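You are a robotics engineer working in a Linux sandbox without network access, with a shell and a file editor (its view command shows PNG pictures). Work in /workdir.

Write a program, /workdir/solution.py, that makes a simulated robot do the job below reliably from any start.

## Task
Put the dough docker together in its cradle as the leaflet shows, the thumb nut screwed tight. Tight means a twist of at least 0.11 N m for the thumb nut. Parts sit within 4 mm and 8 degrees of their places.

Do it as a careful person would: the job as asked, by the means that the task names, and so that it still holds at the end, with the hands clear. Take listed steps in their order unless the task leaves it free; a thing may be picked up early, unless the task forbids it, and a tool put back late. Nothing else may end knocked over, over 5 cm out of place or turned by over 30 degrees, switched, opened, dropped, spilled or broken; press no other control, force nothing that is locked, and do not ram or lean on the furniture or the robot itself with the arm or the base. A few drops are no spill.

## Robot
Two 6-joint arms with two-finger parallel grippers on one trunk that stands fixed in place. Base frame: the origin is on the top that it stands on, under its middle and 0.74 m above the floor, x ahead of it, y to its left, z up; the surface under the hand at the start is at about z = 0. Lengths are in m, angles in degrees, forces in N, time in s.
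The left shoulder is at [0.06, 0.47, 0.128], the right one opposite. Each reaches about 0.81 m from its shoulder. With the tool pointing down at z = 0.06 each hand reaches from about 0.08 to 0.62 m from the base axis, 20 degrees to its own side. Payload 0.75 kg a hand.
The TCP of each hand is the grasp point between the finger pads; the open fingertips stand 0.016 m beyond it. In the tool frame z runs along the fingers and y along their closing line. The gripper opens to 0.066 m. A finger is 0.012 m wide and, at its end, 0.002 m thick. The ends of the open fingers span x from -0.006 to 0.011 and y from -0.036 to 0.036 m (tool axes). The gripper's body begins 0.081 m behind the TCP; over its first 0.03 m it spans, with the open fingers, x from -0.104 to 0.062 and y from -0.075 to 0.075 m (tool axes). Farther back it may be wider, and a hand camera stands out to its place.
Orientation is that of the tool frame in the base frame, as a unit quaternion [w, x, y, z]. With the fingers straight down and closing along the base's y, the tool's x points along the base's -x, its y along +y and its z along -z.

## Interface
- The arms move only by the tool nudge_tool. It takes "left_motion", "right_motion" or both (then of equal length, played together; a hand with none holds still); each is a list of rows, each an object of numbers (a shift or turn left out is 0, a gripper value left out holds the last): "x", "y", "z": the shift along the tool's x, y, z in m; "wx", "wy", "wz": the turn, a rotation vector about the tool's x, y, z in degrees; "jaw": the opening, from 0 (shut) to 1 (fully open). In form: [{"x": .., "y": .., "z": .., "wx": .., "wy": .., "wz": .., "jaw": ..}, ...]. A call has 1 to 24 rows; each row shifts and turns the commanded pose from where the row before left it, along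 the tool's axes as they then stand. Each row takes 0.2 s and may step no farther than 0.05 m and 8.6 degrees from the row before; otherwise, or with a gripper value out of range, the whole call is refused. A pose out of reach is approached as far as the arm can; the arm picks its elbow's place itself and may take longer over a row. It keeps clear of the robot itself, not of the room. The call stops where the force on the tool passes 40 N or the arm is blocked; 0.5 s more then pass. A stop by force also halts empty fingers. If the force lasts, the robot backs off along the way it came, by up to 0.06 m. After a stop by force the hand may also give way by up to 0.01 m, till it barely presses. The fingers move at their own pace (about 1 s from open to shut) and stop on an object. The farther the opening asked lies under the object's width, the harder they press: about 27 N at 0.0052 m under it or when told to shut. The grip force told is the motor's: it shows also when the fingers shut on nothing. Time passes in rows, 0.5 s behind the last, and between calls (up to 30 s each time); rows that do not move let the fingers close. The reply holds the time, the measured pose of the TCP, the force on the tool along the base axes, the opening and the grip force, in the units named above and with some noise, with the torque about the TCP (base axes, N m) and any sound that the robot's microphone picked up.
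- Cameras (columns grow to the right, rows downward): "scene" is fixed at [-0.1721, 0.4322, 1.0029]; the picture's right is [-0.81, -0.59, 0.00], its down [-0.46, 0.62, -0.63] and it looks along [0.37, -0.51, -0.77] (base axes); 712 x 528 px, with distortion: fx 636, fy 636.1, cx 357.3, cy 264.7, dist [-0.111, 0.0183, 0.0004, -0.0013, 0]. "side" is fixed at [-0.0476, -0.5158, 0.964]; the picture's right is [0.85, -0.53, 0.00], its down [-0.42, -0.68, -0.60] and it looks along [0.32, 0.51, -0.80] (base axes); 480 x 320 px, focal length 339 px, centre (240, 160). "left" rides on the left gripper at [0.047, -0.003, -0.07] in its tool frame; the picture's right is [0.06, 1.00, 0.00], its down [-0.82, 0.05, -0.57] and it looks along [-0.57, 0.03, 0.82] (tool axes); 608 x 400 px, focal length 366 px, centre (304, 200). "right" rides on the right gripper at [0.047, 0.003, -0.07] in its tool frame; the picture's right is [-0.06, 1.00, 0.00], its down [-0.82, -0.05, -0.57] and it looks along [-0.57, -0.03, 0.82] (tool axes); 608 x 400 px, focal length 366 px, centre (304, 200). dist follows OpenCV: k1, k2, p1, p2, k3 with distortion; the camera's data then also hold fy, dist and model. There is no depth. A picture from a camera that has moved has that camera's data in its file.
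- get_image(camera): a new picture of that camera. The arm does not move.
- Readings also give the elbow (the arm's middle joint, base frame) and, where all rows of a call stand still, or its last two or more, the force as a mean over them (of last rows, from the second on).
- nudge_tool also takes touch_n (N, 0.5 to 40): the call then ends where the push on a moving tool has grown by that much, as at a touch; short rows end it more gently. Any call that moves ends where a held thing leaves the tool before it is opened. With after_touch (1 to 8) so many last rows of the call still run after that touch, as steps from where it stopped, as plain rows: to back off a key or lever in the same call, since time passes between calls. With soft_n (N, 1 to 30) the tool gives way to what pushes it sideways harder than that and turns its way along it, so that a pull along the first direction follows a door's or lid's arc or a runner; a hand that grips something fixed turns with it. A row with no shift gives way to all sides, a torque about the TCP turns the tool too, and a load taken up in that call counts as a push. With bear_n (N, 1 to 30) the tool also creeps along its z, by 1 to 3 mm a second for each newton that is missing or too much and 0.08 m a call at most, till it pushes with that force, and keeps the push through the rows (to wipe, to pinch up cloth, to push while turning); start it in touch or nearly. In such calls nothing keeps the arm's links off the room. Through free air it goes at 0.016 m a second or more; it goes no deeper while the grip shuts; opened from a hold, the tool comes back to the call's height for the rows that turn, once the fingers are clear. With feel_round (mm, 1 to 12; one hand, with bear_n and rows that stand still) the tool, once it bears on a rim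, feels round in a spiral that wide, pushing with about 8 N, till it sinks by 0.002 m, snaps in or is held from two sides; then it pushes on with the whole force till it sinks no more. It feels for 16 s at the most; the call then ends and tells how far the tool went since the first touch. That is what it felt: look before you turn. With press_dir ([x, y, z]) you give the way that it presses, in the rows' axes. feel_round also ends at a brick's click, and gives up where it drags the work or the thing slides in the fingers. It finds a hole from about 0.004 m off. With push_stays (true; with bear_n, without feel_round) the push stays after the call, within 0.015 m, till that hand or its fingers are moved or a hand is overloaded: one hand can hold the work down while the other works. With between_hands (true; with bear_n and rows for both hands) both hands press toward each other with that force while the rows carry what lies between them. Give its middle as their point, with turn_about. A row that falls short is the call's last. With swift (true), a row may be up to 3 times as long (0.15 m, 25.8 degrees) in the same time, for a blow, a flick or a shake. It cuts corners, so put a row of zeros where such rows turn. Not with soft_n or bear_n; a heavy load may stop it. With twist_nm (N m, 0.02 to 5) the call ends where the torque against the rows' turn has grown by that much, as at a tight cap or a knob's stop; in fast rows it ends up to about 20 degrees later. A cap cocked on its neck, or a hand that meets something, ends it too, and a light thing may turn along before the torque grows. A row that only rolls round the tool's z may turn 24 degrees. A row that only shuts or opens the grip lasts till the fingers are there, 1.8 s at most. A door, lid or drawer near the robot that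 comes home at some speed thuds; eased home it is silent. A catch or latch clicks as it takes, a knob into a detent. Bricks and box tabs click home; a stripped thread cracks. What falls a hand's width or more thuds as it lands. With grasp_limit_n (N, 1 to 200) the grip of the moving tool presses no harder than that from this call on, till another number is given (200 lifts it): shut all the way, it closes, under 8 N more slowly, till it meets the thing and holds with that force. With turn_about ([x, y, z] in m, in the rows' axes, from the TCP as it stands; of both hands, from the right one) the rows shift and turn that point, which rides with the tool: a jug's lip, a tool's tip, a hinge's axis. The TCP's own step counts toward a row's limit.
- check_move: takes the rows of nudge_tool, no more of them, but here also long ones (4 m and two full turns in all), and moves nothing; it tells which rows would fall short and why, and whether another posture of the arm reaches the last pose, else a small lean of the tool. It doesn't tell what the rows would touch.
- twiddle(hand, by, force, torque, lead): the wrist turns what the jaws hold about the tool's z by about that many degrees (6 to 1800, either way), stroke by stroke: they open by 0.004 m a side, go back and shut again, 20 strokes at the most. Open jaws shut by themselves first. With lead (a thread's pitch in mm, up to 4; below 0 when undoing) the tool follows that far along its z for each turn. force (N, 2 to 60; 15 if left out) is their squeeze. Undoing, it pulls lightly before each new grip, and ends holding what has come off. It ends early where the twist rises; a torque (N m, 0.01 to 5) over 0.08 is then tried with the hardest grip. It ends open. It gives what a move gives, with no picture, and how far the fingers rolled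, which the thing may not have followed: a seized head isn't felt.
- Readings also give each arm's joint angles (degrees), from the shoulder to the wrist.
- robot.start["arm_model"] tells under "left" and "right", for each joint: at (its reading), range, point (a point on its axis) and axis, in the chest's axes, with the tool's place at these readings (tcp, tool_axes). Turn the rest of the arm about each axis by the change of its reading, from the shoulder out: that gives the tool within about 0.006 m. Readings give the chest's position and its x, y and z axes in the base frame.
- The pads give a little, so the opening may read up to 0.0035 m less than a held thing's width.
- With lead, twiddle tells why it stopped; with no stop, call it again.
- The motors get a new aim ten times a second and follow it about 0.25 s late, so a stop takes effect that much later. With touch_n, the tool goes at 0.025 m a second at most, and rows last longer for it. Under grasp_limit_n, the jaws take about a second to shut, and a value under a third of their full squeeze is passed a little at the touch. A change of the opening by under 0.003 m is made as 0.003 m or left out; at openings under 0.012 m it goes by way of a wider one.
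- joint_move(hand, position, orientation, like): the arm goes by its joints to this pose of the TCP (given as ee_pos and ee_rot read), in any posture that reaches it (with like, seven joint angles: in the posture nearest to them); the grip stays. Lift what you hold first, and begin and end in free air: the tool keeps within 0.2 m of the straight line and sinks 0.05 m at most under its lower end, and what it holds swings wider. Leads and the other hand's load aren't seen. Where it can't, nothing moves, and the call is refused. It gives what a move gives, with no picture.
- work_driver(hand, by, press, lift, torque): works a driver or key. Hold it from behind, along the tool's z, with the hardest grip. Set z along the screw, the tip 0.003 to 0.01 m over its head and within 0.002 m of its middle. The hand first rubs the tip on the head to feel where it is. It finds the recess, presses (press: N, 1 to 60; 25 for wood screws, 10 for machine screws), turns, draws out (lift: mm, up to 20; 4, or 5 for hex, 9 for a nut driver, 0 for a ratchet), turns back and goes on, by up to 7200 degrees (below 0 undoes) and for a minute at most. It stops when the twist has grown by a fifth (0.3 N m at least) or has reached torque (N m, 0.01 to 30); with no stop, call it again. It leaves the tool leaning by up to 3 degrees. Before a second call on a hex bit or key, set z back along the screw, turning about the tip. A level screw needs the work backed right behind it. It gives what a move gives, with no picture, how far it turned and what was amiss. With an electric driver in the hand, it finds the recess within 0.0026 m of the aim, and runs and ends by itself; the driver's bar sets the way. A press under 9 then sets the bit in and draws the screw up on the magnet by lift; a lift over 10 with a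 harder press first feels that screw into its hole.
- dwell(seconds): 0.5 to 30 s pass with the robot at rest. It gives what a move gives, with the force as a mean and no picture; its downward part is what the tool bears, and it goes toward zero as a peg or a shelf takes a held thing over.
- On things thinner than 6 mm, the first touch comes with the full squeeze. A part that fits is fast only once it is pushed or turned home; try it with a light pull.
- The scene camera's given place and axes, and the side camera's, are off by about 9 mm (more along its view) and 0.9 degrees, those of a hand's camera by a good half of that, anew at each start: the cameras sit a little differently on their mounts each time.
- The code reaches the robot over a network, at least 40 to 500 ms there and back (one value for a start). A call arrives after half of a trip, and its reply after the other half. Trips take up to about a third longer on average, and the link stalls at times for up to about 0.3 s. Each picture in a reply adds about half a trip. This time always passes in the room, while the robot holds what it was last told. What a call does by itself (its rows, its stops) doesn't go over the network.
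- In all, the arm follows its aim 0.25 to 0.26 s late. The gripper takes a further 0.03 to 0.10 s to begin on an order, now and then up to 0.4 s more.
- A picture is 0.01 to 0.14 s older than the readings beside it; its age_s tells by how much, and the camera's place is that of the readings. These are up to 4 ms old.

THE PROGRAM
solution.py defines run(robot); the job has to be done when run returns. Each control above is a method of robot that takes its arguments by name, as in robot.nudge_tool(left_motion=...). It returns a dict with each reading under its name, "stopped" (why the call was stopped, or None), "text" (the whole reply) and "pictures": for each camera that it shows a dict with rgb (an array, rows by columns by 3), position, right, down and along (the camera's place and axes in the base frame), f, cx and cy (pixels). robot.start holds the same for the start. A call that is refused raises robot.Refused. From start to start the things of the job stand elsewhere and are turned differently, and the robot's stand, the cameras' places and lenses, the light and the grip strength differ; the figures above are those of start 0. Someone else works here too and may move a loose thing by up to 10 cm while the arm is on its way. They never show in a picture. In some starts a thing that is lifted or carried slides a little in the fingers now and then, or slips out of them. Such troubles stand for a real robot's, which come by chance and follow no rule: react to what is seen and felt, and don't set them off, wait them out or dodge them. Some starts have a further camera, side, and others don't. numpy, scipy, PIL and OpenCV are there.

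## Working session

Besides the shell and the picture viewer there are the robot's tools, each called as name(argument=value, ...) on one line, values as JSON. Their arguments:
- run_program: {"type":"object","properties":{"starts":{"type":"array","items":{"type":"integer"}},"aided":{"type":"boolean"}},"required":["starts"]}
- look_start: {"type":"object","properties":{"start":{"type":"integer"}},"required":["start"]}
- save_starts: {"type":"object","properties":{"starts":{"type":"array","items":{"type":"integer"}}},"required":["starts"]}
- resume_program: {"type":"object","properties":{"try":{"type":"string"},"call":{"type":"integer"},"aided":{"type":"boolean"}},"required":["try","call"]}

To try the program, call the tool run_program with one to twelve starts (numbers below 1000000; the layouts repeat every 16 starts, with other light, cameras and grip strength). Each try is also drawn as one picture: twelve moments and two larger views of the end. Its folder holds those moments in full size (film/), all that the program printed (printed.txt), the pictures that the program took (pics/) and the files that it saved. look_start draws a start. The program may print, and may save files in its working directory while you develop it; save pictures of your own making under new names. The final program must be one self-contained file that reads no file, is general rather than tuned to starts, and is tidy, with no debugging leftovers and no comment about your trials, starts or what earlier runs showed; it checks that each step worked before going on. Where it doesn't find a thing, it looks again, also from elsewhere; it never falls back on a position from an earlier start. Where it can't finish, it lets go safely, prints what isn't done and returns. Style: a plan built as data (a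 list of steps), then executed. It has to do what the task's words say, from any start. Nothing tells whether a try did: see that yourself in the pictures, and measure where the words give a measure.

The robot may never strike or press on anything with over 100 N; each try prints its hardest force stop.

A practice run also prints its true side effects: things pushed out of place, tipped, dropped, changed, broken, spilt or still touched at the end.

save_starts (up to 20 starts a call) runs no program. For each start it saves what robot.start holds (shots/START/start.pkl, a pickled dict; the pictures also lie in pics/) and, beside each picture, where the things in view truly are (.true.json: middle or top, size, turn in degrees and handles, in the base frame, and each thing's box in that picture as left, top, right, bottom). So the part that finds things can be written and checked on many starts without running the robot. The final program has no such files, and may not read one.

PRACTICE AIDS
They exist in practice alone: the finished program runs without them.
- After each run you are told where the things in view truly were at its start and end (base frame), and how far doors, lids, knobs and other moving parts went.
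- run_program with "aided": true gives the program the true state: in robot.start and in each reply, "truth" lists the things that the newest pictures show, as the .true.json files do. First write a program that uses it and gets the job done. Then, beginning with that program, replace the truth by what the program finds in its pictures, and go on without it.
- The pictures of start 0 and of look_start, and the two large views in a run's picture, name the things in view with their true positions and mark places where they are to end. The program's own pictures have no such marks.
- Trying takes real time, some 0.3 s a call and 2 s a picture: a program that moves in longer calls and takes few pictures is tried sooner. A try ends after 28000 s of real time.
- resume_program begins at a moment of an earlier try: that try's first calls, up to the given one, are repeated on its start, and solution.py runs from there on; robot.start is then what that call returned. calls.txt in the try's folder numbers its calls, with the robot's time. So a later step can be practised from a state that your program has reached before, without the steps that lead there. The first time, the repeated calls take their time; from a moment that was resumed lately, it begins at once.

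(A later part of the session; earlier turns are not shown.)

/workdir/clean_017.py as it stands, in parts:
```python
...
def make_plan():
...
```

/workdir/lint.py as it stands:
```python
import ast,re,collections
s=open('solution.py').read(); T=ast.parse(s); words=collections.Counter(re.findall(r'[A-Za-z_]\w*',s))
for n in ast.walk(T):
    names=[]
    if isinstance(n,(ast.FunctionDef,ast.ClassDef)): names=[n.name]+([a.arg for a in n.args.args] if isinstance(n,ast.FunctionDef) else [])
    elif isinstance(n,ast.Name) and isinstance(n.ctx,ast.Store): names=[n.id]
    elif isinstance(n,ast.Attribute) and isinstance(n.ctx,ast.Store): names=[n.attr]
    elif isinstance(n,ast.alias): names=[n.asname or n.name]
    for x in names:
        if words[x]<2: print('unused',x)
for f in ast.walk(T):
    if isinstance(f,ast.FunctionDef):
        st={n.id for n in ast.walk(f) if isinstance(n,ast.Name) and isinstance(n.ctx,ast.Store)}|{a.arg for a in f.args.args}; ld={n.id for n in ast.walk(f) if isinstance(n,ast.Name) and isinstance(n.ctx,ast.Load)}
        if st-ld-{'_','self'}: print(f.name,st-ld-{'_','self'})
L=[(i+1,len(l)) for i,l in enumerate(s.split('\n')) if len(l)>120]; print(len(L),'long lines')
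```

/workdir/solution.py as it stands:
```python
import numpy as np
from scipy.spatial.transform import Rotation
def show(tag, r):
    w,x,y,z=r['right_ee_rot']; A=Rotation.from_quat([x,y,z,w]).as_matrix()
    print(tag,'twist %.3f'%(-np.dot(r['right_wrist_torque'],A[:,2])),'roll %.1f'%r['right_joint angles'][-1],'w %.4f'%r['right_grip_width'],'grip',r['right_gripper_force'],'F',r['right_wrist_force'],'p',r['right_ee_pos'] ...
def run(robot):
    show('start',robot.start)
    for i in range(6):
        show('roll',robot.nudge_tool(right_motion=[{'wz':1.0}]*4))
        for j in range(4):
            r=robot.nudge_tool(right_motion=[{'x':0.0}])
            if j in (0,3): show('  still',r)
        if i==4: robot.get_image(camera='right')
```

resume_program(try="017_start1025", call=688, aided=true)

```text
start 1025: the program ran to its end; ended at 1247 s after 31 calls; force stops 0; side effects: dk nut is still touched; picture: runs/018_start1025/film.png
truly, at the start (base frame, m): end bush middle [0.212, 0.028, 0.019], turned 64.0 degrees; pin wheel middle [0.232, 0.219, 0.019], turned -107.0 degrees; wheel spacer middle [0.254, 0.12, 0.019], turned 39.0 degrees; pin wheel middle [0.355, 0.165, 0.019], turned -69.0 degrees; wheel spacer middle [0.463, -0.34, 0.005], turned -79.0 degrees; pin wheel middle [0.448, 0.153, 0.019], turned 46.0 degrees; wheel spacer middle [0.309, 0.239, 0.019], turned 123.0 degrees; pin wheel middle [0.23, -0.324, 0.018], turned 6.0 degrees; wheel spacer middle [0.485, -0.09, 0.019], turned 22.0 degrees; pin wheel middle [0.355, -0.245, 0.019], turned -27.0 degrees; wheel spacer middle [0.361, 0.034, 0.019], turned 96.0 degrees; pin wheel middle [0.478, -0.231, 0.019], turned -85.0 degrees; end bush middle [0.455, -0.169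, 0.019], turned -153.0 degrees; thumb nut middle [0.377, -0.143, 0.023], turned 118.0 degrees; docker frame middle [0.381, -0.04, 0.095], turned -90.0 degrees; docker board middle [0.355, -0.04, 0.054], turned -90.0 degrees
truly, at the end (base frame, m): pin wheel middle [0.286, -0.038, 0.108], turned -117.0 degrees; wheel spacer middle [0.286, -0.039, 0.078], turned -3.0 degrees; pin wheel middle [0.285, -0.039, 0.048], turned -119.0 degrees; pin wheel middle [0.286, -0.038, 0.088], turned -29.0 degrees; wheel spacer middle [0.286, -0.038, 0.118], turned 48.0 degrees; pin wheel middle [0.286, -0.037, 0.147], turned -179.0 degrees; pin wheel middle [0.285, -0.038, 0.068], turned -28.0 degrees; wheel spacer middle [0.285, -0.038, 0.058], turned -119.0 degrees; pin wheel middle [0.286, -0.037, 0.127], turned -27.0 degrees; end bush middle [0.286, -0.037, 0.157], turned -130.0 degrees; thumb nut middle [0.286, -0.036, 0.174], turned -69.0 degrees; docker frame middle [0.381, -0.039, 0.095], turned -91.0 degrees; docker board middle [0.355, -0.04, 0.054], turned -90.0 degrees; docker leaflet middle [0.646, -0.022, 0.133], turned -93.0 degrees
start twist -0.041 roll -22.9 w 0.0267 grip 30.2 F [-0.8, 0.0, 0.5] p [0.2862, -0.042, 0.1844] None []
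roll twist 0.179 roll -19.3 w 0.0267 grip 30.1 F [0.2, 0.7, 0.8] p [0.2862, -0.042, 0.1845] None []
  still twist 0.108 roll -19.3 w 0.0267 grip 30.5 F [0.8, -0.1, -0.4] p [0.2862, -0.042, 0.1845] None []
  still twist 0.130 roll -19.3 w 0.0267 grip 29.8 F [-0.6, 0.9, 0.8] p [0.2862, -0.042, 0.1844] None []
roll twist 0.236 roll -15.6 w 0.0267 grip 30.0 F [0.5, 1.1, 0.8] p [0.2862, -0.0419, 0.1844] None []
  still twist 0.167 roll -15.6 w 0.0267 grip 30.1 F [1.4, 2.2, 1.3] p [0.2862, -0.0419, 0.1844] None []
  still twist 0.189 roll -15.5 w 0.0267 grip 29.8 F [0.9, 1.6, 0.0] p [0.2861, -0.0419, 0.1844] None []
roll twist 0.199 roll -11.8 w 0.0267 grip 29.7 F [-1.0, 0.1, 0.1] p [0.2861, -0.0421, 0.1845] None []
  still twist 0.199 roll -11.8 w 0.0267 grip 30.1 F [-0.1, -0.6, 0.6] p [0.2861, -0.0421, 0.1845] None []
  still twist 0.199 roll -11.8 w 0.0267 grip 30.0 F [-0.8, -0.6, 0.2] p [0.2861, -0.042, 0.1845] None []
roll twist 0.229 roll -7.7 w 0.0267 grip 29.6 F [-1.5, -2.4, 0.5] p [0.286, -0.0423, 0.1846] None []
  still twist 0.260 roll -7.6 w 0.0267 grip 29.9 F [-1.2, -1.7, -0.2] p [0.286, -0.0422, 0.1847] None []
  still twist 0.189 roll -7.6 w 0.0267 grip 30.1 F [-0.9, -3.2, -0.6] p [0.2861, -0.0421, 0.1848] None []
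roll twist 0.397 roll -4.0 w 0.0267 grip 30.2 F [0.4, 0.7, -0.9] p [0.286, -0.0415, 0.1846] None []
  still twist 0.418 roll -4.0 w 0.0267 grip 30.4 F [1.1, 1.6, 0.1] p [0.286, -0.0414, 0.1846] None []
  still twist 0.398 roll -4.0 w 0.0267 grip 30.2 F [0.6, 2.2, 0.1] p [0.2859, -0.0414, 0.1845] None []
roll twist 0.428 roll -0.2 w 0.0270 grip 30.4 F [0.0, -0.4, 0.2] p [0.2855, -0.0414, 0.1844] None []
  still twist 0.399 roll -0.2 w 0.0270 grip 30.1 F [-0.2, 0.5, -0.1] p [0.2855, -0.0414, 0.1844] None []
  still twist 0.377 roll -0.2 w 0.0270 grip 30.1 F [0.2, 0.7, -0.5] p [0.2855, -0.0414, 0.1845] None []
```

```bash
cd /workdir && cp clean_017.py solution.py && cmp solution.py runs/017_start1029/solution.py && echo "identical to the tested program" && python -c "import solution; print(len(solution.make_plan()), 'steps')" && python lint.py; grep -nE "open\(|pickle|truth|imwrite|np\.load|np\.save|TODO|debug" solution.py; grep -n "print(" solution.py; grep -c "held thing left" runs/017_*/printed.txt; grep -h "twist of" runs/017_*/printed.txt | sort | uniq -c
```

```text
identical to the tested program
18 steps
unused run
scan {'score'}
0 long lines
1641:        print(f'The thumb nut stands a twist of {twist:.2f} N m.')
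1746:            print(f'{step.name}: {trouble}')
1754:            print('Not done:', '; '.join(step.name for step in plan[index:]))
1757:    print('The dough docker is assembled.')
runs/017_start1011/printed.txt:0
runs/017_start1020/printed.txt:0
runs/017_start1021/printed.txt:2
runs/017_start1022/printed.txt:1
runs/017_start1023/printed.txt:1
runs/017_start1024/printed.txt:0
runs/017_start1025/printed.txt:0
runs/017_start1026/printed.txt:0
runs/017_start1027/printed.txt:2
runs/017_start1028/printed.txt:0
runs/017_start1029/printed.txt:0
runs/017_start1043/printed.txt:0
      5 The thumb nut stands a twist of 0.16 N m.
      5 The thumb nut stands a twist of 0.17 N m.
      1 The thumb nut stands a twist of 0.18 N m.
      1 The thumb nut stands a twist of 0.37 N m.
```

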